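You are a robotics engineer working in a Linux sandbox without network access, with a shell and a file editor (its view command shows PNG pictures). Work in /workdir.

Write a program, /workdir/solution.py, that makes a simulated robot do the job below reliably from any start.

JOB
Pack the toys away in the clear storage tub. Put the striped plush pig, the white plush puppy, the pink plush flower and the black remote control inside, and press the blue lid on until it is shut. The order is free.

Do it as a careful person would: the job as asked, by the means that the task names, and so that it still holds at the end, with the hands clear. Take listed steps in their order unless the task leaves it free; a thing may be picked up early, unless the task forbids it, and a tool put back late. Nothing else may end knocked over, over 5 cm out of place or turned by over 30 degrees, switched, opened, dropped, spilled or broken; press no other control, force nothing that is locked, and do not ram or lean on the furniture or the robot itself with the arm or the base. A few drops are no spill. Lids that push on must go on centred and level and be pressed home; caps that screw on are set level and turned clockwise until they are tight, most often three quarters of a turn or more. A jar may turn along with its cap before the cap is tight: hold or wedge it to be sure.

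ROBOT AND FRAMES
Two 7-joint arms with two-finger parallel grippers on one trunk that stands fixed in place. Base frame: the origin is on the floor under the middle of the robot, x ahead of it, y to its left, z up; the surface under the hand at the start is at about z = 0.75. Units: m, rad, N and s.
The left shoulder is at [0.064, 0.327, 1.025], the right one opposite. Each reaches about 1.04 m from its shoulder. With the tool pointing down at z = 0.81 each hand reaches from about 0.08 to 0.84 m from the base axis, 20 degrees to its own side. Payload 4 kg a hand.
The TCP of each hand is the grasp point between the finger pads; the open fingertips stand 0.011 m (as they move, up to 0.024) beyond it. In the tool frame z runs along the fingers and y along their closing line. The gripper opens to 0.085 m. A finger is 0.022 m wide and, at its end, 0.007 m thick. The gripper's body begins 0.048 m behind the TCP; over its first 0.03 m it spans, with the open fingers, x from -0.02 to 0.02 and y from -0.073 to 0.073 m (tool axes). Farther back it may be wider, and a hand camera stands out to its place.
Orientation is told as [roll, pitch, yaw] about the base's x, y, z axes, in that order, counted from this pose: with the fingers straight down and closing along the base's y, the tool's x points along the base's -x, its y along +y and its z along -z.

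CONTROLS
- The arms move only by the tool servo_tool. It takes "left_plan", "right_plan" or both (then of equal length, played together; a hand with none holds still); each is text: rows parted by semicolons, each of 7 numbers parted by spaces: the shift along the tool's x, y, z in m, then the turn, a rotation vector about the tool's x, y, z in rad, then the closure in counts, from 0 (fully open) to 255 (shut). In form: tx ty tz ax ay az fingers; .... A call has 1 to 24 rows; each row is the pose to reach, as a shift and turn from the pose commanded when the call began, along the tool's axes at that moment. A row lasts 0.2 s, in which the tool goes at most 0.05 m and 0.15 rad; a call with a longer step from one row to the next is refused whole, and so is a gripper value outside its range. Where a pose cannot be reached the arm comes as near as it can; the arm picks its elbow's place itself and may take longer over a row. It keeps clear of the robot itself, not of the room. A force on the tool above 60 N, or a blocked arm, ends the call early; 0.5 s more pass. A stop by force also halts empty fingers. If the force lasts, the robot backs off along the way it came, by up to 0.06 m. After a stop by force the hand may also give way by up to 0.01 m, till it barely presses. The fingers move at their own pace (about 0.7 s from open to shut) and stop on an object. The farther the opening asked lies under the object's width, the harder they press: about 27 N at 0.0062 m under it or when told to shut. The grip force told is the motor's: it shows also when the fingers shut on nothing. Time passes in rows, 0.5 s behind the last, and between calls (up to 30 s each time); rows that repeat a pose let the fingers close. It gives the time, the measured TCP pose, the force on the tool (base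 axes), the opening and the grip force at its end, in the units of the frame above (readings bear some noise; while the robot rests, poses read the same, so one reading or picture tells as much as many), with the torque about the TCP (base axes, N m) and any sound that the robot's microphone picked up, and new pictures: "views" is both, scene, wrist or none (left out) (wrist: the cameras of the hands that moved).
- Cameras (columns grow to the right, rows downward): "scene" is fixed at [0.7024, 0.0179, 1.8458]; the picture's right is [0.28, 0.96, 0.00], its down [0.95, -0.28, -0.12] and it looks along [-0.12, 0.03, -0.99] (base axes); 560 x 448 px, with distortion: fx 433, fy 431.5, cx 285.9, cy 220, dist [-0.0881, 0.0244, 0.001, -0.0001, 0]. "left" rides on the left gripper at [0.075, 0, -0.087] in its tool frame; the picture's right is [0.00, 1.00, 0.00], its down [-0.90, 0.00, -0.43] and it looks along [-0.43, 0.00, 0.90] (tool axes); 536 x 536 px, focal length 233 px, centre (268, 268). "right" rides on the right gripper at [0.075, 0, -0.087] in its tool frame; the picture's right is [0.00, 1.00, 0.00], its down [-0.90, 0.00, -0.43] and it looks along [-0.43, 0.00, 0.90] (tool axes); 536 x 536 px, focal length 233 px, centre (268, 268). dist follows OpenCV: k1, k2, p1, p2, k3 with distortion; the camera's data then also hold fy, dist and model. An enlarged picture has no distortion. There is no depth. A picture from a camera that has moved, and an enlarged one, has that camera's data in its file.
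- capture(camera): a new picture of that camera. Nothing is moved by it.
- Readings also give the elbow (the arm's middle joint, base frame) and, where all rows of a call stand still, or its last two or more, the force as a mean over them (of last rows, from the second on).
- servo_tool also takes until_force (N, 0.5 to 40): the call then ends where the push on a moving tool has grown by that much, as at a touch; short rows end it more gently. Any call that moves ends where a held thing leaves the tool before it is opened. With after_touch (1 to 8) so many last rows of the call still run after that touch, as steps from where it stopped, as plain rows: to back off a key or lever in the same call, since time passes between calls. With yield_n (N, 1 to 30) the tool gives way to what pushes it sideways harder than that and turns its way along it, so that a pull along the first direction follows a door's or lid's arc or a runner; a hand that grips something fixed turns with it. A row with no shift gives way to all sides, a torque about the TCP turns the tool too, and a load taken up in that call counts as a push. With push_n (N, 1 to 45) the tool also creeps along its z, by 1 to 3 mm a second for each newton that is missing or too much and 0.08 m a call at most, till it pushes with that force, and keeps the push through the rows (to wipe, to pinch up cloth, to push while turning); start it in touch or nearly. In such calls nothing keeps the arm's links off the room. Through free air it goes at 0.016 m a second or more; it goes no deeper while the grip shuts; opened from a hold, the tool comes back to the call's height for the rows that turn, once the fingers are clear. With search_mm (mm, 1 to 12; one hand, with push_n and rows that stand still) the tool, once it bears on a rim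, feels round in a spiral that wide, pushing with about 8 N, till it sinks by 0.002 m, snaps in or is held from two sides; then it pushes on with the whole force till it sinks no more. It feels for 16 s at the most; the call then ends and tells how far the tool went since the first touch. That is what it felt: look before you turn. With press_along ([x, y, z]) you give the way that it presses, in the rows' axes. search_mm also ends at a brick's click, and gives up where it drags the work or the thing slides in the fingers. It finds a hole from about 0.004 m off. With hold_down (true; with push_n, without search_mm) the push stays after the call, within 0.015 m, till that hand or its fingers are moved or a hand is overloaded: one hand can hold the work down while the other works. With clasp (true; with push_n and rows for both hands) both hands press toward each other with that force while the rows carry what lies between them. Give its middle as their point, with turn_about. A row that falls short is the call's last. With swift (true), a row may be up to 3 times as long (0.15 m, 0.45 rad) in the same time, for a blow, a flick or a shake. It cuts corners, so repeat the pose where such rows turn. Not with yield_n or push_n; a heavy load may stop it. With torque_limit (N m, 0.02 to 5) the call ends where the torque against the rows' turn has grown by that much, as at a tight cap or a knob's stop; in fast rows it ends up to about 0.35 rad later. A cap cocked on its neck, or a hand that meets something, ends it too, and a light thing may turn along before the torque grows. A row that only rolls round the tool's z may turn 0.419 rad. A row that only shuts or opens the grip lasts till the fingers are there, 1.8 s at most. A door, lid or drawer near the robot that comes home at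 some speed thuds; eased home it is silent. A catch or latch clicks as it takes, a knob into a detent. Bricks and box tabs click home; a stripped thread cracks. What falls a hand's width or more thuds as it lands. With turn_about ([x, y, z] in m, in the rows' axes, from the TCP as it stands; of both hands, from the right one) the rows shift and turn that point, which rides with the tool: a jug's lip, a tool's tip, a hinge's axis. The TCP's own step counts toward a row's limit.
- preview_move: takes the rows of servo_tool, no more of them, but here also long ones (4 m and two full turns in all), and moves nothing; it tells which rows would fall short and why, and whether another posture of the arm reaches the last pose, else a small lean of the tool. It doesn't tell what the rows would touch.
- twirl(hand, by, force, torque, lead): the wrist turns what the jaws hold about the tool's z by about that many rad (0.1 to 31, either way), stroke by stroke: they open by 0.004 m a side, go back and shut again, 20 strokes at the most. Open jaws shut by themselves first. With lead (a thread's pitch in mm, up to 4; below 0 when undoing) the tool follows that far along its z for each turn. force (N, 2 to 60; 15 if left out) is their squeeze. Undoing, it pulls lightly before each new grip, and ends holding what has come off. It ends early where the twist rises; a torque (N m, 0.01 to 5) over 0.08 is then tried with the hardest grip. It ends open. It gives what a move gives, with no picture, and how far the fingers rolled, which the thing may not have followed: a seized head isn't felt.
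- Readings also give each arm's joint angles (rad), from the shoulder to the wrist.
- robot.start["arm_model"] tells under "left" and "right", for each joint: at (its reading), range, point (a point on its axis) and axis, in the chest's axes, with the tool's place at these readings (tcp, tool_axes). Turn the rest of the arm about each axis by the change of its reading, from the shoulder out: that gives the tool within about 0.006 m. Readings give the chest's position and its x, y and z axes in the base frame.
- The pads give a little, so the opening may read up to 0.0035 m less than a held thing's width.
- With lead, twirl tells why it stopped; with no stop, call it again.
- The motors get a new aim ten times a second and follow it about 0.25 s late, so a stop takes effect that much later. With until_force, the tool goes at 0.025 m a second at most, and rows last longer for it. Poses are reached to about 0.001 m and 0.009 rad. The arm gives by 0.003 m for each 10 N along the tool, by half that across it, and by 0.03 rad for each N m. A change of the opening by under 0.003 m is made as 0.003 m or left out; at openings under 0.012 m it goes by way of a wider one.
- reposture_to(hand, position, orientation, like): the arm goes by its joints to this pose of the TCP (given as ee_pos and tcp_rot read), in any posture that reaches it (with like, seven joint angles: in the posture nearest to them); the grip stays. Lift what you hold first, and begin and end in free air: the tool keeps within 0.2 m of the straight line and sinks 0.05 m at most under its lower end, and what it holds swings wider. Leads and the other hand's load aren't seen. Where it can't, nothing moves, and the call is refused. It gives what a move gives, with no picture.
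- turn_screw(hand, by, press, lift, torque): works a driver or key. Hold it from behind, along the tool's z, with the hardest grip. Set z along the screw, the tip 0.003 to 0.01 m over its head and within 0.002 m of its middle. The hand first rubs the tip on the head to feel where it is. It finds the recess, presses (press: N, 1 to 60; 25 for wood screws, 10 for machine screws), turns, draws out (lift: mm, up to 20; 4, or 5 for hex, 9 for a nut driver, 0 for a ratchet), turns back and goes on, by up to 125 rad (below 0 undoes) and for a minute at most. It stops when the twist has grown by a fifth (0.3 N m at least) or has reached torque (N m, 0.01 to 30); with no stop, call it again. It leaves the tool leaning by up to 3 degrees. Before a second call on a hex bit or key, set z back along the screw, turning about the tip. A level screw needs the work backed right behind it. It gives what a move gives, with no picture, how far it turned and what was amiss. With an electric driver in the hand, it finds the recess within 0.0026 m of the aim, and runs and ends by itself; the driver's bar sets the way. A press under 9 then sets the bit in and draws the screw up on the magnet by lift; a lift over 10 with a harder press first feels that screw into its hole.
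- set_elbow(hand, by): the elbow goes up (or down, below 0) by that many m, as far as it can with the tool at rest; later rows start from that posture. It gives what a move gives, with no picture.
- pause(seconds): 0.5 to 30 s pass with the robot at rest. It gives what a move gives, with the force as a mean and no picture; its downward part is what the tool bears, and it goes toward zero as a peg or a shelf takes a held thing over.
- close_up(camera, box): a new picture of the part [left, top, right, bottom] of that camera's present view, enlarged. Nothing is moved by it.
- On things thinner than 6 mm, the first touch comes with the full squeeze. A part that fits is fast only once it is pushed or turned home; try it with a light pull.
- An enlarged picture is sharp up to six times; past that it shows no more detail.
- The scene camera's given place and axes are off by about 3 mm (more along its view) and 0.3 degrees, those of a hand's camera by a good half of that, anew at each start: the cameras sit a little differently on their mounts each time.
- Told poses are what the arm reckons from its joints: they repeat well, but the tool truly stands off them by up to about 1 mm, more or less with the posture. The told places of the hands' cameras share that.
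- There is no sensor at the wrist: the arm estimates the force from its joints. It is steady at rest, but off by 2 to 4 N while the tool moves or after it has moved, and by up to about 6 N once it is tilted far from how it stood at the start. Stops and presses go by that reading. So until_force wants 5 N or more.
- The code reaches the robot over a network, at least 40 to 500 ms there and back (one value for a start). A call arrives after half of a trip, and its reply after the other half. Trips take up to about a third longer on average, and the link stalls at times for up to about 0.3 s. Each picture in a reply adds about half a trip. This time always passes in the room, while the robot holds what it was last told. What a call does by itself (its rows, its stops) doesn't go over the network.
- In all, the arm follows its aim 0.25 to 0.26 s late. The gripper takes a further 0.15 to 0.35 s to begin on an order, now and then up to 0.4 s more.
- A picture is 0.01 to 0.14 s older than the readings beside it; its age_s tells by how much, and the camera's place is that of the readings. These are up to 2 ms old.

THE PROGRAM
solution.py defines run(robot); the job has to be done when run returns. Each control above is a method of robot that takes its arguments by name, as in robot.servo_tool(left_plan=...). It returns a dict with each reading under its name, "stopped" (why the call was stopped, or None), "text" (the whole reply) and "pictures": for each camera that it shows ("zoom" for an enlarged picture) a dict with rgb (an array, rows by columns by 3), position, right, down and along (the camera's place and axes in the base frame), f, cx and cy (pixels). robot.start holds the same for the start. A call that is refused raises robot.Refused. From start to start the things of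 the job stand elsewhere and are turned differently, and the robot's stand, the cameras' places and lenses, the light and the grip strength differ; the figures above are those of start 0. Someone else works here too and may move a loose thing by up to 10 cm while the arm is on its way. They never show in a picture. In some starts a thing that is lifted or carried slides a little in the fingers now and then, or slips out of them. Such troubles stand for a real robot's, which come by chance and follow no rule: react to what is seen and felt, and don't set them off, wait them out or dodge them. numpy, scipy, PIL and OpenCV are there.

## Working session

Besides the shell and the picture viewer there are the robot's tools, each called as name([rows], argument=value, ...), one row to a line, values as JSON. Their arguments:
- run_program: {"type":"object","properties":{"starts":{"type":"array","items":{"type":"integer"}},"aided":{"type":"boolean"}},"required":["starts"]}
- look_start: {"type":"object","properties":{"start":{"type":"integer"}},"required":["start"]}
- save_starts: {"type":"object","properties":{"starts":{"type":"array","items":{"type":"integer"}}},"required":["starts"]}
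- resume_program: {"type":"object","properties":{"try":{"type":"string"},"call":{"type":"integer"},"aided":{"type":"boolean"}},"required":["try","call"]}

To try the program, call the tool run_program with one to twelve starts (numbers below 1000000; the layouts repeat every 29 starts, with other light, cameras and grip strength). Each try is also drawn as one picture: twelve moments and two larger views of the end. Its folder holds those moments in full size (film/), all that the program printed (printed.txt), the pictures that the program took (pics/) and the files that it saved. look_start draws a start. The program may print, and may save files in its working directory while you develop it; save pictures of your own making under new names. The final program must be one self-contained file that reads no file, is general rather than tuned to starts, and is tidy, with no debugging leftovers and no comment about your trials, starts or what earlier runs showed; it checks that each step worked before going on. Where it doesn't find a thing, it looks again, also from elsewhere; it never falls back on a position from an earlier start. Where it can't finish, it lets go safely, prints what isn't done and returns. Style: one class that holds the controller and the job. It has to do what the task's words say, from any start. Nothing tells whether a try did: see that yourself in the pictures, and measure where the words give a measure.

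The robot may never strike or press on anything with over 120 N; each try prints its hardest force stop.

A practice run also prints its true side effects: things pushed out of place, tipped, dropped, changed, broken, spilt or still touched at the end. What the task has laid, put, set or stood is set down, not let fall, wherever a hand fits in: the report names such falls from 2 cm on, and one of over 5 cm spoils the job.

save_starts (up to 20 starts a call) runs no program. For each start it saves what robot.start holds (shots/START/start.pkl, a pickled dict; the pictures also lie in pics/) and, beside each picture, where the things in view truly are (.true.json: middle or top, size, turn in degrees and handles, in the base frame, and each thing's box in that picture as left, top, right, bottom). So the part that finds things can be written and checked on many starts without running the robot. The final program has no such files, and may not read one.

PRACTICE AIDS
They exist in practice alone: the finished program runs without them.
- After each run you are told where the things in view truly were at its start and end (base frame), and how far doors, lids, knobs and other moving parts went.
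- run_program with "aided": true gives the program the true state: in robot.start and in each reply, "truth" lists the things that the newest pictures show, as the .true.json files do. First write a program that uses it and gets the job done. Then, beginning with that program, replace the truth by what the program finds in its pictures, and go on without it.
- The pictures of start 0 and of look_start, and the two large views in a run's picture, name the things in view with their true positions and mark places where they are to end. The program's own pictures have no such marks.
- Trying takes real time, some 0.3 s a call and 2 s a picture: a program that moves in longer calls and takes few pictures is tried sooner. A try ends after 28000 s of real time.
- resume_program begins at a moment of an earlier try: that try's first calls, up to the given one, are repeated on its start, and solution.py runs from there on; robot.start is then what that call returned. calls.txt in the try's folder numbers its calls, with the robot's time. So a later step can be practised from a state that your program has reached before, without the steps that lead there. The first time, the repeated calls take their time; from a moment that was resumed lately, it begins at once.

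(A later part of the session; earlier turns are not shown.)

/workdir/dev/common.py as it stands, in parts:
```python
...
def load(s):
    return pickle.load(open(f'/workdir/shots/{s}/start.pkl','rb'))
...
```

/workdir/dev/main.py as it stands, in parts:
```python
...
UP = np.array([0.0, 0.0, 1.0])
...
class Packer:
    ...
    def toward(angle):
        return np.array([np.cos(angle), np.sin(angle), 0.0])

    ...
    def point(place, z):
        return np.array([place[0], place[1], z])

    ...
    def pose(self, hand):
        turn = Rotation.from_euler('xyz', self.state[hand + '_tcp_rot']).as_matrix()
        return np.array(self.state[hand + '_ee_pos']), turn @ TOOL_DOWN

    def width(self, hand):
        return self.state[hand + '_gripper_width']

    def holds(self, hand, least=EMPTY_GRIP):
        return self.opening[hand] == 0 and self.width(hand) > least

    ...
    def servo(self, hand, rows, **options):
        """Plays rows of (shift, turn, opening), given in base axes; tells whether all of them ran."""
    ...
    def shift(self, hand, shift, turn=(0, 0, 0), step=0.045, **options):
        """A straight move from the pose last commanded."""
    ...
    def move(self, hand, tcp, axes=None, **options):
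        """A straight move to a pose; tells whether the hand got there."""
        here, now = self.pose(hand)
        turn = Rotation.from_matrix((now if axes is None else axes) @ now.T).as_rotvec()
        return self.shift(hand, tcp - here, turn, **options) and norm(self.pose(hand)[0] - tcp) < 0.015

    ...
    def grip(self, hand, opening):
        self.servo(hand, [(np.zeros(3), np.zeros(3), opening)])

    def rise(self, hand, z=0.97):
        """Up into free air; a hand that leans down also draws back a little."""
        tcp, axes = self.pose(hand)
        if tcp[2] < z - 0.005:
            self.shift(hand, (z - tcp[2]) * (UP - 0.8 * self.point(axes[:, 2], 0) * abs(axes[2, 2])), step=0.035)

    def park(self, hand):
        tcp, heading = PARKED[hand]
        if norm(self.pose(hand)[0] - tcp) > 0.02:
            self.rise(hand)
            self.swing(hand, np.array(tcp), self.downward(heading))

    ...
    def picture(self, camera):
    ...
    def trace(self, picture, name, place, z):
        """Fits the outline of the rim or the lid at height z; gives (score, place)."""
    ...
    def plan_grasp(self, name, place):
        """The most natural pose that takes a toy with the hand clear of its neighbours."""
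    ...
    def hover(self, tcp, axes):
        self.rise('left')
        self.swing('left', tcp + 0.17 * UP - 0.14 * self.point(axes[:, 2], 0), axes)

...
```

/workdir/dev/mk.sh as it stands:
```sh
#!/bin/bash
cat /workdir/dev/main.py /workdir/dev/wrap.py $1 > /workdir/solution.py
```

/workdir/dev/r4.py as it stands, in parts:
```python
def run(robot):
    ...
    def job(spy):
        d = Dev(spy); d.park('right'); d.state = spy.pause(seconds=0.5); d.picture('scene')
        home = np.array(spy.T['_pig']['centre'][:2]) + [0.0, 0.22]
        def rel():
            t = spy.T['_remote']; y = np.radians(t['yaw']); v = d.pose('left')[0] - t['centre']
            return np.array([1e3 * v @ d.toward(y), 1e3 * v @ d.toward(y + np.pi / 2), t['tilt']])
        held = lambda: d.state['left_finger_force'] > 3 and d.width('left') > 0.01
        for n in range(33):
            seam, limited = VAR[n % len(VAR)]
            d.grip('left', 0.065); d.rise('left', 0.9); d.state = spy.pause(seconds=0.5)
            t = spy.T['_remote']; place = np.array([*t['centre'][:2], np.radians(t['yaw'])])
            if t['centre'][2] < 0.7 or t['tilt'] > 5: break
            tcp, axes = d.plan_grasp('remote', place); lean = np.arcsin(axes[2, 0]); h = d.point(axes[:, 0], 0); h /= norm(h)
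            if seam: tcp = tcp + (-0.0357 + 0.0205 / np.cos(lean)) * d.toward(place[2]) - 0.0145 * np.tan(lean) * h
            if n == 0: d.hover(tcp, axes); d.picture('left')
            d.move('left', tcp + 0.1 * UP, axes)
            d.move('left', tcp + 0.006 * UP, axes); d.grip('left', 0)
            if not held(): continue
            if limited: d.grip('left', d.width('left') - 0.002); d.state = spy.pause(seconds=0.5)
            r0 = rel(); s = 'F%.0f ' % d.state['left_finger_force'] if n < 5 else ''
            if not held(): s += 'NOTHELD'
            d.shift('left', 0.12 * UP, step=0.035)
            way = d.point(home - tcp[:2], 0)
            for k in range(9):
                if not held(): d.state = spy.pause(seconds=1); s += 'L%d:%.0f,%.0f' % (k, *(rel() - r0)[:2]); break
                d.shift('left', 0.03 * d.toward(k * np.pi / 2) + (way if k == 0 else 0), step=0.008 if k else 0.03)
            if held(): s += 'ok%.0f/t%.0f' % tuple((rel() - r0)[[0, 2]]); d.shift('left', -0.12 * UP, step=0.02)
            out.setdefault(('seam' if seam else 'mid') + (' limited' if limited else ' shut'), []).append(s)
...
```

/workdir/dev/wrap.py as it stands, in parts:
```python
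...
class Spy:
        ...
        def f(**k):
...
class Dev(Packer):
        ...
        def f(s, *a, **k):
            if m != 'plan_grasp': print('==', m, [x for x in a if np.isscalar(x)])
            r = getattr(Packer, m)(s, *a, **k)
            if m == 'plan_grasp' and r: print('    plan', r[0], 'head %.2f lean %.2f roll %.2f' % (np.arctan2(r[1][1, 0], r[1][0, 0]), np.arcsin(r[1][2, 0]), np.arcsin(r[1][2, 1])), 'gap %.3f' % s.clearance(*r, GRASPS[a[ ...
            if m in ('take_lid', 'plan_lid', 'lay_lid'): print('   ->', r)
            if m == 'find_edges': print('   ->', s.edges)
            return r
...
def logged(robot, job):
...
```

run_program(starts=[70,7,17,67], aided=true)

```text
start 70: the program ran to its end; ended at 245 s after 199 calls; force stops 0; side effects: none; picture: runs/060_start70/film.png
truly, at the start (base frame, m): remote control middle [0.458, 0.076, 0.761], turned -112.0 degrees; storage tub top [0.636, 0.429, 0.753], turned -164.0 degrees; striped plush pig middle [0.5, -0.054, 0.776]; storage tub middle [0.636, 0.429, 0.802], turned -164.0 degrees; plush puppy middle [0.84, 0.131, 0.768]; plush flower middle [0.692, 0.001, 0.768]; drive stick middle [0.445, 0.034, 0.787], turned to -0.0 degrees (shut 0.0, open 25.0)
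truly, at the end (base frame, m): remote control middle [0.529, 0.166, 0.761], turned -112.0 degrees; storage tub top [0.636, 0.429, 0.753], turned -164.0 degrees; striped plush pig middle [0.5, -0.054, 0.776]; storage tub middle [0.636, 0.429, 0.802], turned -164.0 degrees; plush puppy middle [0.84, 0.131, 0.768]; plush flower middle [0.692, 0.001, 0.768]; drive stick middle [0.516, 0.124, 0.787], turned to -0.0 degrees (shut 0.0, open 25.0); light button middle [0.525, 0.206, 0.764], slid to -0.0 (shut 0.0, open 0.003); artificial plant middle [0.683, 0.134, 0.781], turned -129.0 degrees
truly, parts that move: drive stick turns from 0 (shut) to 25 (open) degrees: -0 at the start, -0.2 to -0 on the way, -0 at the end; light button slides from 0 (shut) to 3 (open) mm: -0 at the start, -0 to -0 on the way, -0 at the end
picks 0 surveys 0 stowlooks 0 drags 0 pushes 0 presses 0 takes 0 stick 0 refused 0 lost 1 short 63 | 
mid shut F21 L0:-2,1
mid limited F20 ok-0/t0

start 7: the program ran to its end; ended at 274 s after 193 calls; force stops 0; side effects: none; picture: runs/060_start7/film.png
truly, at the start (base frame, m): remote control middle [0.336, 0.385, 0.761], turned -87.0 degrees; storage tub top [0.589, 0.372, 0.753], turned 28.0 degrees; striped plush pig middle [0.4, -0.104, 0.776]; storage tub middle [0.589, 0.372, 0.802], turned 28.0 degrees; plush puppy middle [0.74, 0.081, 0.768]; plush flower middle [0.592, -0.049, 0.768]; artificial plant middle [0.583, 0.084, 0.781], turned -129.0 degrees; drive stick middle [0.342, 0.341, 0.787], turned to -0.0 degrees (shut 0.0, open 25.0)
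truly, at the end (base frame, m): remote control middle [0.43, 0.116, 0.761], turned -87.0 degrees; storage tub top [0.589, 0.372, 0.753], turned 28.0 degrees; striped plush pig middle [0.4, -0.104, 0.776]; storage tub middle [0.589, 0.372, 0.802], turned 28.0 degrees; plush puppy middle [0.74, 0.081, 0.768]; plush flower middle [0.592, -0.049, 0.768]; light button middle [0.409, 0.151, 0.764], slid to -0.0 (shut 0.0, open 0.003); drive stick middle [0.436, 0.072, 0.787], turned to 0.0 degrees (shut 0.0, open 25.0); artificial plant middle [0.583, 0.084, 0.781], turned -129.0 degrees
truly, parts that move: drive stick turns from 0 (shut) to 25 (open) degrees: -0 at the start, -0 to -0 on the way, 0 at the end; light button slides from 0 (shut) to 3 (open) mm: -0 at the start, -0 to -0 on the way, -0 at the end
picks 0 surveys 0 stowlooks 0 drags 0 pushes 0 presses 0 takes 0 stick 0 refused 0 lost 0 short 64 | 
mid shut F30 ok-0/t0

start 17: the program ran to its end; ended at 174 s after 95 calls; force stops 0; side effects: none; picture: runs/060_start17/film.png
truly, at the start (base frame, m): remote control middle [0.322, -0.014, 0.761], turned 114.0 degrees; storage tub top [0.685, 0.509, 0.753], turned 148.0 degrees; striped plush pig middle [0.45, -0.104, 0.776]; storage tub middle [0.685, 0.509, 0.802], turned 148.0 degrees; plush puppy middle [0.79, 0.081, 0.768]; plush flower middle [0.642, -0.049, 0.768]; drive stick middle [0.3, 0.024, 0.787], turned to -0.0 degrees (shut 0.0, open 25.0); light button middle [0.354, -0.039, 0.764], slid to -0.0 (shut 0.0, open 0.003); artificial plant middle [0.633, 0.084, 0.781], turned -129.0 degrees
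truly, at the end (base frame, m): remote control middle [0.519, 0.114, 0.77], turned 152.0 degrees; storage tub top [0.685, 0.509, 0.753], turned 148.0 degrees; striped plush pig middle [0.45, -0.104, 0.776]; storage tub middle [0.685, 0.509, 0.802], turned 148.0 degrees; plush puppy middle [0.79, 0.081, 0.768]; plush flower middle [0.642, -0.049, 0.768]; drive stick middle [0.492, 0.155, 0.757], turned to -0.3 degrees (shut 0.0, open 25.0); light button middle [0.547, 0.089, 0.755], slid to -0.0 (shut 0.0, open 0.003); artificial plant middle [0.656, 0.068, 0.782], turned -102.0 degrees
truly, parts that move: drive stick turns from 0 (shut) to 25 (open) degrees: -0 at the start, -0.3 to 0.7 on the way, -0.3 at the end; light button slides from 0 (shut) to 3 (open) mm: -0 at the start, -0 to -0 on the way, -0 at the end
picks 0 surveys 0 stowlooks 0 drags 0 pushes 0 presses 0 takes 0 stick 0 refused 0 lost 0 short 0 | 
mid shut F21 ok0/t0 F21 ok-0/t0
mid limited F2 NOTHELDL0:6,0 NOTHELDL0:7,1
seam limited F20 ok1/t0
seam shut F21 ok-0/t0

start 67: the program ran to its end; ended at 688 s after 452 calls; force stops 0; side effects: none; picture: runs/060_start67/film.png
truly, at the start (base frame, m): remote control middle [0.324, 0.026, 0.761], turned 112.0 degrees; storage tub top [0.756, 0.496, 0.753], turned 5.0 degrees; striped plush pig middle [0.5, -0.054, 0.776]; storage tub middle [0.756, 0.496, 0.802], turned 5.0 degrees; plush puppy middle [0.84, 0.131, 0.768]; plush flower middle [0.692, 0.001, 0.768]; light button middle [0.355, -0.001, 0.764], slid to -0.0 (shut 0.0, open 0.003); drive stick middle [0.304, 0.065, 0.787], turned to -0.0 degrees (shut 0.0, open 25.0); artificial plant middle [0.683, 0.134, 0.781], turned -129.0 degrees
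truly, at the end (base frame, m): remote control middle [0.516, 0.214, 0.769], turned -55.0 degrees; storage tub top [0.756, 0.496, 0.753], turned 5.0 degrees; striped plush pig middle [0.5, -0.054, 0.776]; storage tub middle [0.756, 0.496, 0.802], turned 5.0 degrees; plush puppy middle [0.84, 0.131, 0.768]; plush flower middle [0.692, 0.001, 0.768]; drive stick middle [0.521, 0.164, 0.769], turned to 0.2 degrees (shut 0.0, open 25.0); light button middle [0.492, 0.244, 0.754], slid to -0.0 (shut 0.0, open 0.003); artificial plant middle [0.683, 0.134, 0.781], turned -129.0 degrees
truly, parts that move: light button slides from 0 (shut) to 3 (open) mm: -0 at the start, -0 to -0 on the way, -0 at the end; drive stick turns from 0 (shut) to 25 (open) degrees: -0 at the start, -0.4 to 2.2 on the way, 0.2 at the end; blue pencil case lid turns from 0 (shut) to 115 (open) degrees: -0 at the start, -0 to -0 on the way, -0 at the end; pink box lid turns from 0 (shut) to 115 (open) degrees: -0 at the start, -0 to -0 on the way, -0 at the end; clear pencil case lid turns from 0 (shut) to 115 (open) degrees: -0 at the start, -0 to -0 on the way, -0 at the end
picks 0 surveys 0 stowlooks 0 drags 0 pushes 0 presses 0 takes 0 stick 0 refused 0 lost 10 short 0 | 
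mid shut F42 ok1/t0 F42 L0:2,1 ok1/t0 ok0/t0 ok0/t0 L6:7,-1 ok0/t0 L0:6,-19
mid limited F20 ok0/t0 L0:4,-2 ok0/t0 ok0/t0 ok1/t0 L0:2,-1 ok0/t0
seam limited F20 ok1/t0 L0:1,-0 ok-0/t0 ok-0/t1 ok0/t9 L0:-1,4 ok-0/t0
seam shut F42 L2:12,-2 ok0/t0 ok0/t0 ok0/t0 ok-1/t0 ok0/t4 L3:11,3
```

```bash
cd /workdir; python3 - <<'EOF'
s=open('dev/r4.py').read()
s=s.replace("if n == 0: d.hover(tcp, axes); d.picture('left')","if n == 0 or np.trace(axes @ d.pose('left')[1].T) < 2.5: d.hover(tcp, axes)\n            if n == 0: d.picture('left')")
s=s.replace("t['tilt'] > 5: break","t['tilt'] > 120: break\n            side = t['tilt'] > 5")
s=s.replace("if limited: d.grip('left', d.width('left') - 0.002)","if limited and not side: d.grip('left', d.width('left') - 0.0025)")
s=s.replace("            r0 = rel();","""            if side:
                d.shift('left', 0.05 * UP); ax = d.pose('left')[1]; up = np.array(spy.T['_stick']['centre']) - t['centre'] if '_stick' in spy.T else UP
                a = d.toward(place[2]); sgn = np.sign(np.cross(up, UP) @ a)
                d.shift('left', 0.01 * UP, sgn * 0.9 * a); d.shift('left', -0.06 * UP, step=0.005, until_force=8); d.grip('left', 0.06); d.shift('left', -0.08 * d.pose('left')[1][:, 2]); d.hover(tcp, axes); continue
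            r0 = rel();""")
s=s.replace("range(33)","range(40)").replace("[0.0, 0.22]","[-0.02, 0.24]")
s+="_N['drive stick'] = 'stick'\n"
open('dev/r4.py','w').write(s)
EOF
dev/mk.sh /workdir/dev/r4.py
```

```text
(no output)
```

run_program(starts=[70,7,38], aided=true)

```text
start 70: the program ran to its end; ended at 989 s after 665 calls; force stops 0; side effects: remote is still touched; picture: runs/061_start70/film.png
truly, at the start (base frame, m): remote control middle [0.458, 0.076, 0.761], turned -112.0 degrees; storage tub top [0.636, 0.429, 0.753], turned -164.0 degrees; striped plush pig middle [0.5, -0.054, 0.776]; storage tub middle [0.636, 0.429, 0.802], turned -164.0 degrees; plush puppy middle [0.84, 0.131, 0.768]; plush flower middle [0.692, 0.001, 0.768]; drive stick middle [0.445, 0.034, 0.787], turned to -0.0 degrees (shut 0.0, open 25.0)
truly, at the end (base frame, m): remote control middle [0.506, 0.167, 0.762], turned -103.0 degrees; storage tub top [0.636, 0.429, 0.753], turned -164.0 degrees; striped plush pig middle [0.5, -0.054, 0.776]; storage tub middle [0.636, 0.429, 0.802], turned -164.0 degrees; plush puppy middle [0.84, 0.131, 0.768]; plush flower middle [0.692, 0.001, 0.768]; light button middle [0.496, 0.207, 0.764], slid to -0.0 (shut 0.0, open 0.003); drive stick middle [0.5, 0.124, 0.787], turned to -0.0 degrees (shut 0.0, open 25.0); artificial plant middle [0.719, 0.137, 0.782], turned -146.0 degrees
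truly, parts that move: drive stick turns from 0 (shut) to 25 (open) degrees: -0 at the start, -0.5 to 0.2 on the way, -0 at the end; light button slides from 0 (shut) to 3 (open) mm: -0 at the start, -0 to -0 on the way, -0 at the end; clear pencil case lid turns from 0 (shut) to 115 (open) degrees: -0 at the start, -0 to -0 on the way, -0 at the end
picks 0 surveys 0 stowlooks 0 drags 0 pushes 0 presses 0 takes 0 stick 0 refused 0 lost 7 short 4 | 
mid shut F21 ok0/t0 L7:5,-4 ok0/t0 ok-0/t0 ok0/t0 ok-0/t0 ok-0/t0 ok-0/t0 ok-0/t0
mid limited F21 L6:-24,39 ok-0/t0 ok-0/t0 L1:1,-22 ok-1/t0 ok1/t2 ok-1/t0 ok-1/t0 ok0/t0
seam limited ok0/t0 ok0/t0 L3:1,-7 ok0/t0 ok-0/t0 ok1/t0 ok1/t3 ok0/t0
seam shut L4:1,-1 ok-0/t0 ok-0/t0 ok-0/t0 L0:2,-2 ok0/t0 ok0/t0 ok-1/t0

start 7: the program ran to its end; ended at 156 s after 88 calls; force stops 0; side effects: none; picture: runs/061_start7/film.png
truly, at the start (base frame, m): remote control middle [0.336, 0.385, 0.761], turned -87.0 degrees; storage tub top [0.589, 0.372, 0.753], turned 28.0 degrees; striped plush pig middle [0.4, -0.104, 0.776]; storage tub middle [0.589, 0.372, 0.802], turned 28.0 degrees; plush puppy middle [0.74, 0.081, 0.768]; plush flower middle [0.592, -0.049, 0.768]; artificial plant middle [0.583, 0.084, 0.781], turned -129.0 degrees; drive stick middle [0.342, 0.341, 0.787], turned to -0.0 degrees (shut 0.0, open 25.0)
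truly, at the end (base frame, m): remote control middle [0.382, 0.123, 0.77], turned -56.0 degrees; storage tub top [0.589, 0.372, 0.753], turned 28.0 degrees; striped plush pig middle [0.4, -0.104, 0.776]; storage tub middle [0.589, 0.372, 0.802], turned 28.0 degrees; plush puppy middle [0.74, 0.081, 0.768]; plush flower middle [0.592, -0.049, 0.768]; drive stick middle [0.387, 0.074, 0.757], turned to -0.3 degrees (shut 0.0, open 25.0); light button middle [0.368, 0.158, 0.755], slid to -0.0 (shut 0.0, open 0.003); artificial plant middle [0.583, 0.084, 0.781], turned -129.0 degrees
truly, parts that move: drive stick turns from 0 (shut) to 25 (open) degrees: -0 at the start, -0.4 to -0 on the way, -0.3 at the end; light button slides from 0 (shut) to 3 (open) mm: -0 at the start, -0 to -0 on the way, -0 at the end
picks 0 surveys 0 stowlooks 0 drags 0 pushes 0 presses 0 takes 0 stick 0 refused 0 lost 1 short 0 | 
mid shut F30 ok-0/t0 F30 L0:20,22
mid limited F18 ok1/t0
seam limited F18 ok0/t0
seam shut F30 ok-0/t0

start 38: the program ran to its end; ended at 945 s after 609 calls; force stops 0; side effects: remote is still touched; picture: runs/061_start38/film.png
truly, at the start (base frame, m): remote control middle [0.324, 0.026, 0.761], turned 112.0 degrees; storage tub top [0.756, 0.496, 0.753], turned 5.0 degrees; striped plush pig middle [0.5, -0.054, 0.776]; storage tub middle [0.756, 0.496, 0.802], turned 5.0 degrees; plush puppy middle [0.84, 0.131, 0.768]; plush flower middle [0.692, 0.001, 0.768]; light button middle [0.355, -0.001, 0.764], slid to -0.0 (shut 0.0, open 0.003); drive stick middle [0.304, 0.065, 0.787], turned to -0.0 degrees (shut 0.0, open 25.0); artificial plant middle [0.683, 0.134, 0.781], turned -129.0 degrees
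truly, at the end (base frame, m): remote control middle [0.507, 0.196, 0.762], turned 111.0 degrees; storage tub top [0.756, 0.496, 0.753], turned 5.0 degrees; striped plush pig middle [0.5, -0.054, 0.776]; storage tub middle [0.756, 0.496, 0.802], turned 5.0 degrees; plush puppy middle [0.84, 0.131, 0.768]; plush flower middle [0.692, 0.001, 0.768]; light button middle [0.537, 0.169, 0.764], slid to -0.0 (shut 0.0, open 0.003); drive stick middle [0.487, 0.236, 0.787], turned to -0.0 degrees (shut 0.0, open 25.0); artificial plant middle [0.683, 0.134, 0.781], turned -129.0 degrees
truly, parts that move: light button slides from 0 (shut) to 3 (open) mm: -0 at the start, -0 to -0 on the way, -0 at the end; drive stick turns from 0 (shut) to 25 (open) degrees: -0 at the start, -0.3 to 0.2 on the way, -0 at the end
picks 0 surveys 0 stowlooks 0 drags 0 pushes 0 presses 0 takes 0 stick 0 refused 0 lost 15 short 0 | 
mid shut F40 L6:9,-5 F40 L0:10,-1 ok2/t2 ok1/t0 ok-0/t0 ok-0/t0 ok-1/t0 L7:8,18 L0:-1,14 ok1/t0
mid limited F19 ok1/t0 ok2/t4 ok0/t0 L3:4,0 ok0/t0 ok-0/t0 L0:1,-3 ok0/t0 ok1/t0 ok2/t4
seam limited F20 ok-0/t0 L0:-2,1 ok-1/t0 ok0/t0 L6:12,-4 ok-0/t0 L0:-1,-0 ok0/t0 ok0/t0 L0:-3,2
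seam shut F40 L0:-2,-4 L0:1,-9 ok-0/t0 L3:-0,7 L0:-1,3 ok-1/t0 L6:-0,1 ok0/t0 ok-0/t0 ok-1/t0
```

```bash
cd /workdir; sed -n 8,13p runs/057_start66/calls.txt; cat > dev/r5.py <<'EOF'
def run(robot):
    st = _pickle.load(open('/workdir/shots/66/start.pkl', 'rb')); here = robot.start
    spy = Spy(robot); spy.start = st; d = Dev(spy); d.state = here; d.opening['left'] = 0
    import contextlib, io
    def show(o, tag):
        t = [t for t in o.get('truth') or [] if t['name'] == 'remote control']
        return '%s %.2f z%s w%s f%s %s %s' % (tag, o.get('time', 0), o.get('left_ee_pos'), o.get('left_gripper_width'), o.get('left_finger_force'), t and (t[0]['centre'], t[0]['yaw'], t[0]['tilt']), o.get('heard') or '')
    out = [show(here, 'start')]
    with contextlib.redirect_stdout(io.StringIO()):
        d.rise('left', 0.99); out.append(show(d.state, 'rise'))
        for k in range(3): out.append(show(spy.pause(seconds=0.5), 'pause'))
    print('\n'.join(out))
EOF
dev/mk.sh /workdir/dev/r5.py; grep -A8 "== pick \['remote" runs/057_start70/log.txt | grep -v "cand\|capture" | cut -c1-200 | head -40; grep -n "~ tub" runs/059_start60/log.txt -B2 | cut -c1-160 | head
```

```text
8 29.4 s capture
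9 32.7 s servo_tool
10 36.2 s servo_tool
11 38.5 s servo_tool
12 40.5 s servo_tool
13 46.3 s reposture_to
== pick ['remote', True]
[7] 27s servo l [0.4651, 0.0869, 0.826] w 0.0653 F [-0.2, 0.7, 1.4]  
[9] 30s servo l [0.4607, 0.0741, 0.772] w 0.0653 F [-0.5, -0.1, 1.4]  
[10] 33s servo l [0.4608, 0.0744, 0.7785] w 0.0307 F [-1.5, 0.2, 2.9]  
[11] 35s servo l [0.4741, 0.1135, 0.9901] w 0.0307 F [-1.1, 0.6, -0.4]  
    ~ remote [0.458, 0.076, 0.761] -> [0.474, 0.114, 0.973] yaw -111.0 tilt 0 top None
== stow ['remote', np.float64(0.7785)]
--
== pick ['remote', np.True_]
[24] 63s servo l [0.4998, 0.1655, 0.8258] w 0.0648 F [-1.3, 0.6, 2.4]  
    change [0.4929 0.1575] 0.25
    change [0.4969 0.162 ] 0.26
    change [0.4929 0.1515] 0.24
    change [0.4638 0.1576] 0.08
--
== pick ['remote', np.True_]
[35] 88s servo l [0.4631, 0.1877, 0.8259] w 0.0653 F [-1.2, 0.9, 0.7]  
    change [0.472 0.183] 0.41
    change [0.474 0.149] 0.28
    change [0.464 0.209] 0.45
    change [0.46  0.227] 0.45
--
== pick ['remote', np.False_]
[41] 94s servo l [0.4666, 0.1888, 0.8255] w 0.0653 F [-1.7, 1.4, 2.5]  
    change [0.464 0.175] 0.29
    change [0.472 0.149] 0.27
    change [0.484 0.161] 0.33
    change [0.46  0.225] 0.46
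31-[20] 49s servo l [0.4465, 0.3006, 0.7821] w 0.0316 F [1.0, -2.6, 7.1]  
32-    ~ remote [0.458, 0.3, 0.879] -> [0.458, 0.3, 0.768] yaw -2.0 tilt 7 top None
33:    ~ tub [0.612, 0.297, 0.802] -> [0.616, 0.297, 0.802] yaw 93.0 tilt 0 top None
--
45-[30] 65s servo l [0.4382, 0.3001, 0.8985] w 0.032 F [0.7, -1.0, 0.3]  
46-    ~ remote [0.456, 0.301, 0.761] -> [0.456, 0.3, 0.881] yaw 0.0 tilt 0 top None
47:    ~ tub [0.616, 0.297, 0.802] -> [0.624, 0.297, 0.802] yaw 93.0 tilt 0 top None
--
66-[40] 86s servo l [0.4881, 0.255, 0.7814] w 0.032 F [0.1, -1.6, 6.1]  
67-    ~ remote [0.505, 0.256, 0.881] -> [0.506, 0.255, 0.767] yaw 0.0 tilt 6 top None
```

resume_program(try="057_start66", call=10, aided=true)

```text
start 66: the program ran to its end; ended at 42 s after 4 calls; force stops 0; side effects: remote on the floor; remote was dropped, not set down; picture: runs/062_start66/film.png
truly, at the start (base frame, m): remote control middle [0.469, 0.166, 0.761], turned 34.0 degrees; storage tub top [0.698, 0.371, 0.753], turned -154.0 degrees; striped plush pig middle [0.5, -0.154, 0.776]; storage tub middle [0.698, 0.371, 0.802], turned -154.0 degrees; plush puppy middle [0.84, 0.031, 0.768]; plush flower middle [0.692, -0.099, 0.768]; drive stick middle [0.503, 0.194, 0.787], turned to -0.0 degrees (shut 0.0, open 25.0); light button middle [0.449, 0.13, 0.764], slid to -0.0 (shut 0.0, open 0.003); artificial plant middle [0.683, 0.034, 0.781], turned -129.0 degrees
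truly, at the end (base frame, m): remote control middle [0.735, 0.473, 0.011], turned -102.0 degrees; storage tub top [0.698, 0.371, 0.753], turned -154.0 degrees; striped plush pig middle [0.5, -0.154, 0.776]; storage tub middle [0.698, 0.371, 0.802], turned -154.0 degrees; plush puppy middle [0.84, 0.031, 0.768]; plush flower middle [0.692, -0.099, 0.768]; artificial plant middle [0.683, 0.034, 0.781], turned -129.0 degrees
truly, parts that move: drive stick turns from 0 (shut) to 25 (open) degrees: -0 at the start, -0.5 to -0 on the way, -0.5 at the end; light button slides from 0 (shut) to 3 (open) mm: -0 at the start, -0 to -0 on the way, -0 at the end
start 36.20 z[0.4707, 0.163, 0.7786] w0.0307 f44.7 ([0.471, 0.163, 0.762], 39.0, 0) 
rise 38.50 z[0.4396, 0.1376, 0.9903] w0.0 f32.7 ([0.319, 0.084, 0.777], 67.0, 55) click
pause 39.80 z[0.4394, 0.1377, 0.9901] w0.0 f32.6 ([0.657, 0.441, 0.039], -72.0, 163) thud, thud, thud
pause 41.00 z[0.4394, 0.1377, 0.9901] w0.0 f31.9 ([0.735, 0.473, 0.011], -102.0, 0) click
pause 42.30 z[0.4394, 0.1377, 0.9901] w0.0 f32.0 ([0.735, 0.473, 0.011], -102.0, 0)
```

```bash
cd /workdir; python3 - <<'EOF'
s=open('dev/r5.py').read()
a=s.index("        d.rise('left', 0.99)"); b=s.index("    print('\\n'.join")
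s=s[:a]+"""        d.shift('left', 0.12 * UP, step=0.031); out.append(show(d.state, 'up'))
        for k in range(4): out.append(show(spy.capture(camera='left'), 'cap'))
"""+s[b:]
open('dev/r5.py','w').write(s)
EOF
dev/mk.sh /workdir/dev/r5.py
```

```text
(no output)
```

resume_program(try="057_start66", call=10, aided=true)

```text
start 66: the program ran to its end; ended at 40 s after 5 calls; force stops 0; side effects: none; picture: runs/063_start66/film.png
truly, at the start (base frame, m): remote control middle [0.469, 0.166, 0.761], turned 34.0 degrees; storage tub top [0.698, 0.371, 0.753], turned -154.0 degrees; striped plush pig middle [0.5, -0.154, 0.776]; storage tub middle [0.698, 0.371, 0.802], turned -154.0 degrees; plush puppy middle [0.84, 0.031, 0.768]; plush flower middle [0.692, -0.099, 0.768]; drive stick middle [0.503, 0.194, 0.787], turned to -0.0 degrees (shut 0.0, open 25.0); light button middle [0.449, 0.13, 0.764], slid to -0.0 (shut 0.0, open 0.003); artificial plant middle [0.683, 0.034, 0.781], turned -129.0 degrees
truly, at the end (base frame, m): remote control middle [0.465, 0.163, 0.761], turned 39.0 degrees; storage tub top [0.698, 0.371, 0.753], turned -154.0 degrees; striped plush pig middle [0.5, -0.154, 0.776]; storage tub middle [0.698, 0.371, 0.802], turned -154.0 degrees; plush puppy middle [0.84, 0.031, 0.768]; plush flower middle [0.692, -0.099, 0.768]; drive stick middle [0.497, 0.194, 0.787], turned to -0.1 degrees (shut 0.0, open 25.0); artificial plant middle [0.683, 0.034, 0.781], turned -129.0 degrees
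truly, parts that move: drive stick turns from 0 (shut) to 25 (open) degrees: -0 at the start, -0.1 to 0.2 on the way, -0.1 at the end; light button slides from 0 (shut) to 3 (open) mm: -0 at the start, -0 to -0 on the way, -0 at the end
start 36.20 z[0.4707, 0.163, 0.7786] w0.0307 f44.7 ([0.471, 0.163, 0.762], 39.0, 0) 
up 37.80 z[0.4711, 0.1631, 0.8993] w0.0 f32.7 ([0.465, 0.163, 0.762], 39.0, 0) 
cap 0.00 zNone wNone fNone ([0.465, 0.163, 0.761], 39.0, 0) 
cap 0.00 zNone wNone fNone ([0.465, 0.163, 0.761], 39.0, 0) 
cap 0.00 zNone wNone fNone ([0.465, 0.163, 0.761], 39.0, 0) 
cap 0.00 zNone wNone fNone ([0.465, 0.163, 0.761], 39.0, 0)
```

```bash
cd /workdir; python3 - <<'EOF'
s=open('dev/r5.py').read()
a=s.index("        d.shift('left', 0.12"); b=s.index("    print('\\n'.join")
s=s[:a]+"""        axes = d.pose('left')[1]; step = 0.0302 * (UP - 0.8 * d.point(axes[:, 2], 0) * abs(axes[2, 2]))
        for n in range(6):
            d.shift('left', step, step=0.05); out.append(show(d.state, 'up') + str(d.state['stopped']))
            if not d.holds('left'): break
        for k in range(3): out.append(show(spy.capture(camera='left'), 'cap'))
"""+s[b:]
open('dev/r5.py','w').write(s)
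EOF
dev/mk.sh /workdir/dev/r5.py
```

```text
(no output)
```

resume_program(try="057_start66", call=10, aided=true)

```text
start 66: the program ran to its end; ended at 44 s after 9 calls; force stops 0; side effects: remote is still touched; picture: runs/064_start66/film.png
truly, at the start (base frame, m): remote control middle [0.469, 0.166, 0.761], turned 34.0 degrees; storage tub top [0.698, 0.371, 0.753], turned -154.0 degrees; striped plush pig middle [0.5, -0.154, 0.776]; storage tub middle [0.698, 0.371, 0.802], turned -154.0 degrees; plush puppy middle [0.84, 0.031, 0.768]; plush flower middle [0.692, -0.099, 0.768]; drive stick middle [0.503, 0.194, 0.787], turned to -0.0 degrees (shut 0.0, open 25.0); light button middle [0.449, 0.13, 0.764], slid to -0.0 (shut 0.0, open 0.003); artificial plant middle [0.683, 0.034, 0.781], turned -129.0 degrees
truly, at the end (base frame, m): remote control middle [0.444, 0.141, 0.943], turned 39.0 degrees; storage tub top [0.698, 0.371, 0.753], turned -154.0 degrees; striped plush pig middle [0.5, -0.154, 0.776]; storage tub middle [0.698, 0.371, 0.802], turned -154.0 degrees; plush puppy middle [0.84, 0.031, 0.768]; plush flower middle [0.692, -0.099, 0.768]; light button middle [0.428, 0.104, 0.946], slid to -0.0 (shut 0.0, open 0.003); drive stick middle [0.475, 0.172, 0.968], turned to -0.0 degrees (shut 0.0, open 25.0); artificial plant middle [0.683, 0.034, 0.781], turned -129.0 degrees
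truly, parts that move: drive stick turns from 0 (shut) to 25 (open) degrees: -0 at the start, -0.1 to -0 on the way, -0 at the end; light button slides from 0 (shut) to 3 (open) mm: -0 at the start, -0 to -0 on the way, -0 at the end
start 36.20 z[0.4707, 0.163, 0.7786] w0.0307 f44.7 ([0.471, 0.163, 0.762], 39.0, 0) 
up 37.20 z[0.4662, 0.1602, 0.8088] w0.0307 f44.9 ([0.466, 0.16, 0.792], 39.0, 0) None
up 38.20 z[0.4618, 0.1565, 0.8398] w0.0307 f44.5 ([0.462, 0.156, 0.823], 39.0, 0) None
up 39.10 z[0.4571, 0.1519, 0.8696] w0.0307 f44.6 ([0.457, 0.152, 0.853], 39.0, 0) None
up 40.10 z[0.4528, 0.1484, 0.8997] w0.0307 f45.2 ([0.453, 0.148, 0.883], 39.0, 0) None
up 41.10 z[0.4486, 0.1449, 0.9298] w0.0307 f45.0 ([0.449, 0.145, 0.913], 39.0, 0) None
up 42.10 z[0.4438, 0.1411, 0.9605] w0.0307 f45.2 ([0.444, 0.141, 0.944], 39.0, 0) None
cap 0.00 zNone wNone fNone ([0.444, 0.141, 0.943], 39.0, 0) 
cap 0.00 zNone wNone fNone ([0.444, 0.141, 0.943], 39.0, 0) 
cap 0.00 zNone wNone fNone ([0.444, 0.141, 0.943], 39.0, 0)
```

```bash
cd /workdir; python3 - <<'EOF'
s=open('dev/r5.py').read()
a=s.index("        for n in range(6)"); b=s.index("    print('\\n'.join")
s=s[:a]+"""        N = 5
        d.servo('left', [(step * k, np.zeros(3), 0) for k in range(1, N + 1)]); out.append(show(d.state, 'up') + str(d.state['stopped']))
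        for k in range(3): out.append(show(spy.capture(camera='left'), 'cap'))
"""+s[b:]
open('dev/r5.py','w').write(s)
EOF
dev/mk.sh /workdir/dev/r5.py
```

```text
(no output)
```

resume_program(try="057_start66", call=10, aided=true)

```text
start 66: the program ran to its end; ended at 40 s after 4 calls; force stops 0; side effects: remote is still touched; picture: runs/065_start66/film.png
truly, at the start (base frame, m): remote control middle [0.469, 0.166, 0.761], turned 34.0 degrees; storage tub top [0.698, 0.371, 0.753], turned -154.0 degrees; striped plush pig middle [0.5, -0.154, 0.776]; storage tub middle [0.698, 0.371, 0.802], turned -154.0 degrees; plush puppy middle [0.84, 0.031, 0.768]; plush flower middle [0.692, -0.099, 0.768]; drive stick middle [0.503, 0.194, 0.787], turned to -0.0 degrees (shut 0.0, open 25.0); light button middle [0.449, 0.13, 0.764], slid to -0.0 (shut 0.0, open 0.003); artificial plant middle [0.683, 0.034, 0.781], turned -129.0 degrees
truly, at the end (base frame, m): remote control middle [0.448, 0.145, 0.913], turned 39.0 degrees; storage tub top [0.698, 0.371, 0.753], turned -154.0 degrees; striped plush pig middle [0.5, -0.154, 0.776]; storage tub middle [0.698, 0.371, 0.802], turned -154.0 degrees; plush puppy middle [0.84, 0.031, 0.768]; plush flower middle [0.692, -0.099, 0.768]; light button middle [0.432, 0.108, 0.915], slid to -0.0 (shut 0.0, open 0.003); drive stick middle [0.48, 0.176, 0.938], turned to -0.1 degrees (shut 0.0, open 25.0); artificial plant middle [0.683, 0.034, 0.781], turned -129.0 degrees
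truly, parts that move: drive stick turns from 0 (shut) to 25 (open) degrees: -0 at the start, -0.1 to -0 on the way, -0.1 at the end; light button slides from 0 (shut) to 3 (open) mm: -0 at the start, -0 to -0 on the way, -0 at the end
start 36.20 z[0.4707, 0.163, 0.7786] w0.0307 f44.7 ([0.471, 0.163, 0.762], 39.0, 0) 
up 38.10 z[0.4482, 0.1447, 0.93] w0.0307 f44.9 ([0.448, 0.145, 0.913], 39.0, 0) None
cap 0.00 zNone wNone fNone ([0.448, 0.145, 0.913], 39.0, 0) 
cap 0.00 zNone wNone fNone ([0.448, 0.145, 0.913], 39.0, 0) 
cap 0.00 zNone wNone fNone ([0.448, 0.145, 0.913], 39.0, 0)
```

```bash
cd /workdir; cp dev/r4.py dev/r4_stats.py; cat > dev/r6.py <<'EOF'
def run(robot):
    out=[]
    def job(spy):
        d = Dev(spy); d.park('right'); d.state = spy.pause(seconds=0.5); d.picture('scene')
        t = spy.T['_remote']; place = np.array([*t['centre'][:2], np.radians(t['yaw'])])
        tcp, axes = d.plan_grasp('remote', place); d.hover(tcp, axes)
        s = 'free'
        for o in (0.036, 0.030, 0.036, 0.029, 0.024, 0.029):
            d.grip('left', o); s += ' %.1f:%.1f' % (1e3 * o, 1e3 * d.width('left'))
        out.append(s); d.grip('left', 0.065)
        d.move('left', tcp + 0.006 * UP, axes); d.grip('left', 0); w = d.width('left'); s = 'w %.1f F %.0f |' % (1e3 * w, d.state['left_finger_force'])
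        for e in (0.0003, 0.0007, 0.001, 0.0014, 0.0017, 0.002, 0.0025, 0.003):
            d.grip('left', w + 0.005); a = d.width('left') - w - 0.005; d.grip('left', w - e)
            s += ' %.1f(%+.1f):w%.1f F%.0f' % (1e3 * e, 1e3 * a, 1e3 * d.width('left'), d.state['left_finger_force'])
        out.append(s); s = 'direct'
        for e in (0.0007, 0.001, 0.0014, 0.0017, 0.002, 0.0025, 0.003):
            d.grip('left', 0); d.grip('left', w - e)
            s += ' %.1f:w%.1f F%.0f' % (1e3 * e, 1e3 * d.width('left'), d.state['left_finger_force'])
        out.append(s); d.grip('left', 0.065); d.rise('left')
    logged(robot, job); print('\n'.join(out))
EOF
dev/mk.sh /workdir/dev/r6.py
```

```text
(no output)
```

run_program(starts=[17,66,7], aided=true)

```text
start 17: the program ran to its end; ended at 96 s after 45 calls; force stops 0; side effects: none; picture: runs/066_start17/film.png
truly, at the start (base frame, m): remote control middle [0.322, -0.014, 0.761], turned 114.0 degrees; storage tub top [0.685, 0.509, 0.753], turned 148.0 degrees; striped plush pig middle [0.45, -0.104, 0.776]; storage tub middle [0.685, 0.509, 0.802], turned 148.0 degrees; plush puppy middle [0.79, 0.081, 0.768]; plush flower middle [0.642, -0.049, 0.768]; drive stick middle [0.3, 0.024, 0.787], turned to -0.0 degrees (shut 0.0, open 25.0); light button middle [0.354, -0.039, 0.764], slid to -0.0 (shut 0.0, open 0.003); artificial plant middle [0.633, 0.084, 0.781], turned -129.0 degrees
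truly, at the end (base frame, m): remote control middle [0.322, -0.014, 0.761], turned 115.0 degrees; storage tub top [0.685, 0.509, 0.753], turned 148.0 degrees; striped plush pig middle [0.45, -0.104, 0.776]; storage tub middle [0.685, 0.509, 0.802], turned 148.0 degrees; plush puppy middle [0.79, 0.081, 0.768]; plush flower middle [0.642, -0.049, 0.768]; drive stick middle [0.3, 0.024, 0.787], turned to -0.0 degrees (shut 0.0, open 25.0); light button middle [0.354, -0.039, 0.764], slid to -0.0 (shut 0.0, open 0.003); artificial plant middle [0.633, 0.084, 0.781], turned -129.0 degrees
truly, parts that move: drive stick turns from 0 (shut) to 25 (open) degrees: -0 at the start, -0 to -0 on the way, -0 at the end; light button slides from 0 (shut) to 3 (open) mm: -0 at the start, -0 to -0 on the way, -0 at the end
picks 0 surveys 0 stowlooks 0 drags 0 pushes 0 presses 0 takes 0 stick 0 refused 0 lost 0 short 0 | 
free 36.0:36.4 30.0:30.4 36.0:36.4 29.0:29.6 24.0:24.4 29.0:29.6
w 31.6 F 21 | 0.3(-0.2):w31.6 F0 0.7(-0.2):w31.6 F0 1.0(-0.2):w31.6 F0 1.4(-0.2):w31.6 F1 1.7(-0.2):w31.6 F2 2.0(-0.2):w31.6 F2 2.5(-0.2):w31.6 F4 3.0(+0.6):w31.6 F4
direct 0.7:w31.6 F1 1.0:w31.6 F0 1.4:w31.6 F2 1.7:w31.6 F2 2.0:w31.6 F2 2.5:w31.6 F19 3.0:w31.6 F19

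start 66: the program ran to its end; ended at 86 s after 45 calls; force stops 0; side effects: none; picture: runs/066_start66/film.png
truly, at the start (base frame, m): remote control middle [0.469, 0.166, 0.761], turned 34.0 degrees; storage tub top [0.698, 0.371, 0.753], turned -154.0 degrees; striped plush pig middle [0.5, -0.154, 0.776]; storage tub middle [0.698, 0.371, 0.802], turned -154.0 degrees; plush puppy middle [0.84, 0.031, 0.768]; plush flower middle [0.692, -0.099, 0.768]; drive stick middle [0.503, 0.194, 0.787], turned to -0.0 degrees (shut 0.0, open 25.0); light button middle [0.449, 0.13, 0.764], slid to -0.0 (shut 0.0, open 0.003); artificial plant middle [0.683, 0.034, 0.781], turned -129.0 degrees
truly, at the end (base frame, m): remote control middle [0.465, 0.164, 0.761], turned 34.0 degrees; storage tub top [0.698, 0.371, 0.753], turned -154.0 degrees; striped plush pig middle [0.5, -0.154, 0.776]; storage tub middle [0.698, 0.371, 0.802], turned -154.0 degrees; plush puppy middle [0.84, 0.031, 0.768]; plush flower middle [0.692, -0.099, 0.768]; drive stick middle [0.499, 0.192, 0.787], turned to 0.0 degrees (shut 0.0, open 25.0); artificial plant middle [0.683, 0.034, 0.781], turned -129.0 degrees
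truly, parts that move: drive stick turns from 0 (shut) to 25 (open) degrees: -0 at the start, -0 to 0.1 on the way, 0 at the end; light button slides from 0 (shut) to 3 (open) mm: -0 at the start, -0 to -0 on the way, -0 at the end
picks 0 surveys 0 stowlooks 0 drags 0 pushes 0 presses 0 takes 0 stick 0 refused 0 lost 0 short 0 | 
free 36.0:36.5 30.0:30.4 36.0:36.5 29.0:29.4 24.0:24.3 29.0:29.4
w 30.4 F 45 | 0.3(+1.1):w30.4 F1 0.7(+0.1):w30.4 F0 1.0(+0.1):w30.4 F3 1.4(-0.2):w30.4 F5 1.7(+1.1):w30.4 F16 2.0(+0.1):w30.4 F17 2.5(+0.1):w30.4 F17 3.0(+0.1):w30.4 F17
direct 0.7:w30.4 F0 1.0:w30.4 F4 1.4:w30.4 F4 1.7:w30.4 F16 2.0:w30.4 F17 2.5:w30.4 F18 3.0:w30.4 F19

start 7: the program ran to its end; ended at 82 s after 45 calls; force stops 0; side effects: none; picture: runs/066_start7/film.png
truly, at the start (base frame, m): remote control middle [0.336, 0.385, 0.761], turned -87.0 degrees; storage tub top [0.589, 0.372, 0.753], turned 28.0 degrees; striped plush pig middle [0.4, -0.104, 0.776]; storage tub middle [0.589, 0.372, 0.802], turned 28.0 degrees; plush puppy middle [0.74, 0.081, 0.768]; plush flower middle [0.592, -0.049, 0.768]; artificial plant middle [0.583, 0.084, 0.781], turned -129.0 degrees; drive stick middle [0.342, 0.341, 0.787], turned to -0.0 degrees (shut 0.0, open 25.0)
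truly, at the end (base frame, m): remote control middle [0.336, 0.385, 0.761], turned -87.0 degrees; storage tub top [0.589, 0.372, 0.753], turned 28.0 degrees; striped plush pig middle [0.4, -0.104, 0.776]; storage tub middle [0.589, 0.372, 0.802], turned 28.0 degrees; plush puppy middle [0.74, 0.081, 0.768]; plush flower middle [0.592, -0.049, 0.768]; drive stick middle [0.342, 0.341, 0.787], turned to 0.0 degrees (shut 0.0, open 25.0); artificial plant middle [0.583, 0.084, 0.781], turned -129.0 degrees
truly, parts that move: drive stick turns from 0 (shut) to 25 (open) degrees: -0 at the start, -0 to -0 on the way, 0 at the end
picks 0 surveys 0 stowlooks 0 drags 0 pushes 0 presses 0 takes 0 stick 0 refused 0 lost 0 short 0 | 
free 36.0:36.5 30.0:30.4 36.0:36.5 29.0:29.6 24.0:24.3 29.0:29.6
w 31.2 F 29 | 0.3(-0.3):w31.2 F0 0.7(+0.3):w31.2 F2 1.0(-0.3):w31.2 F3 1.4(-0.3):w31.2 F29 1.7(+0.3):w31.2 F17 2.0(+0.3):w31.2 F17 2.5(+0.3):w31.2 F18 3.0(+0.3):w31.2 F17
direct 0.7:w31.2 F2 1.0:w38.8 F1 1.4:w31.2 F17 1.7:w31.2 F17 2.0:w31.2 F17 2.5:w31.2 F18 3.0:w31.2 F18
```

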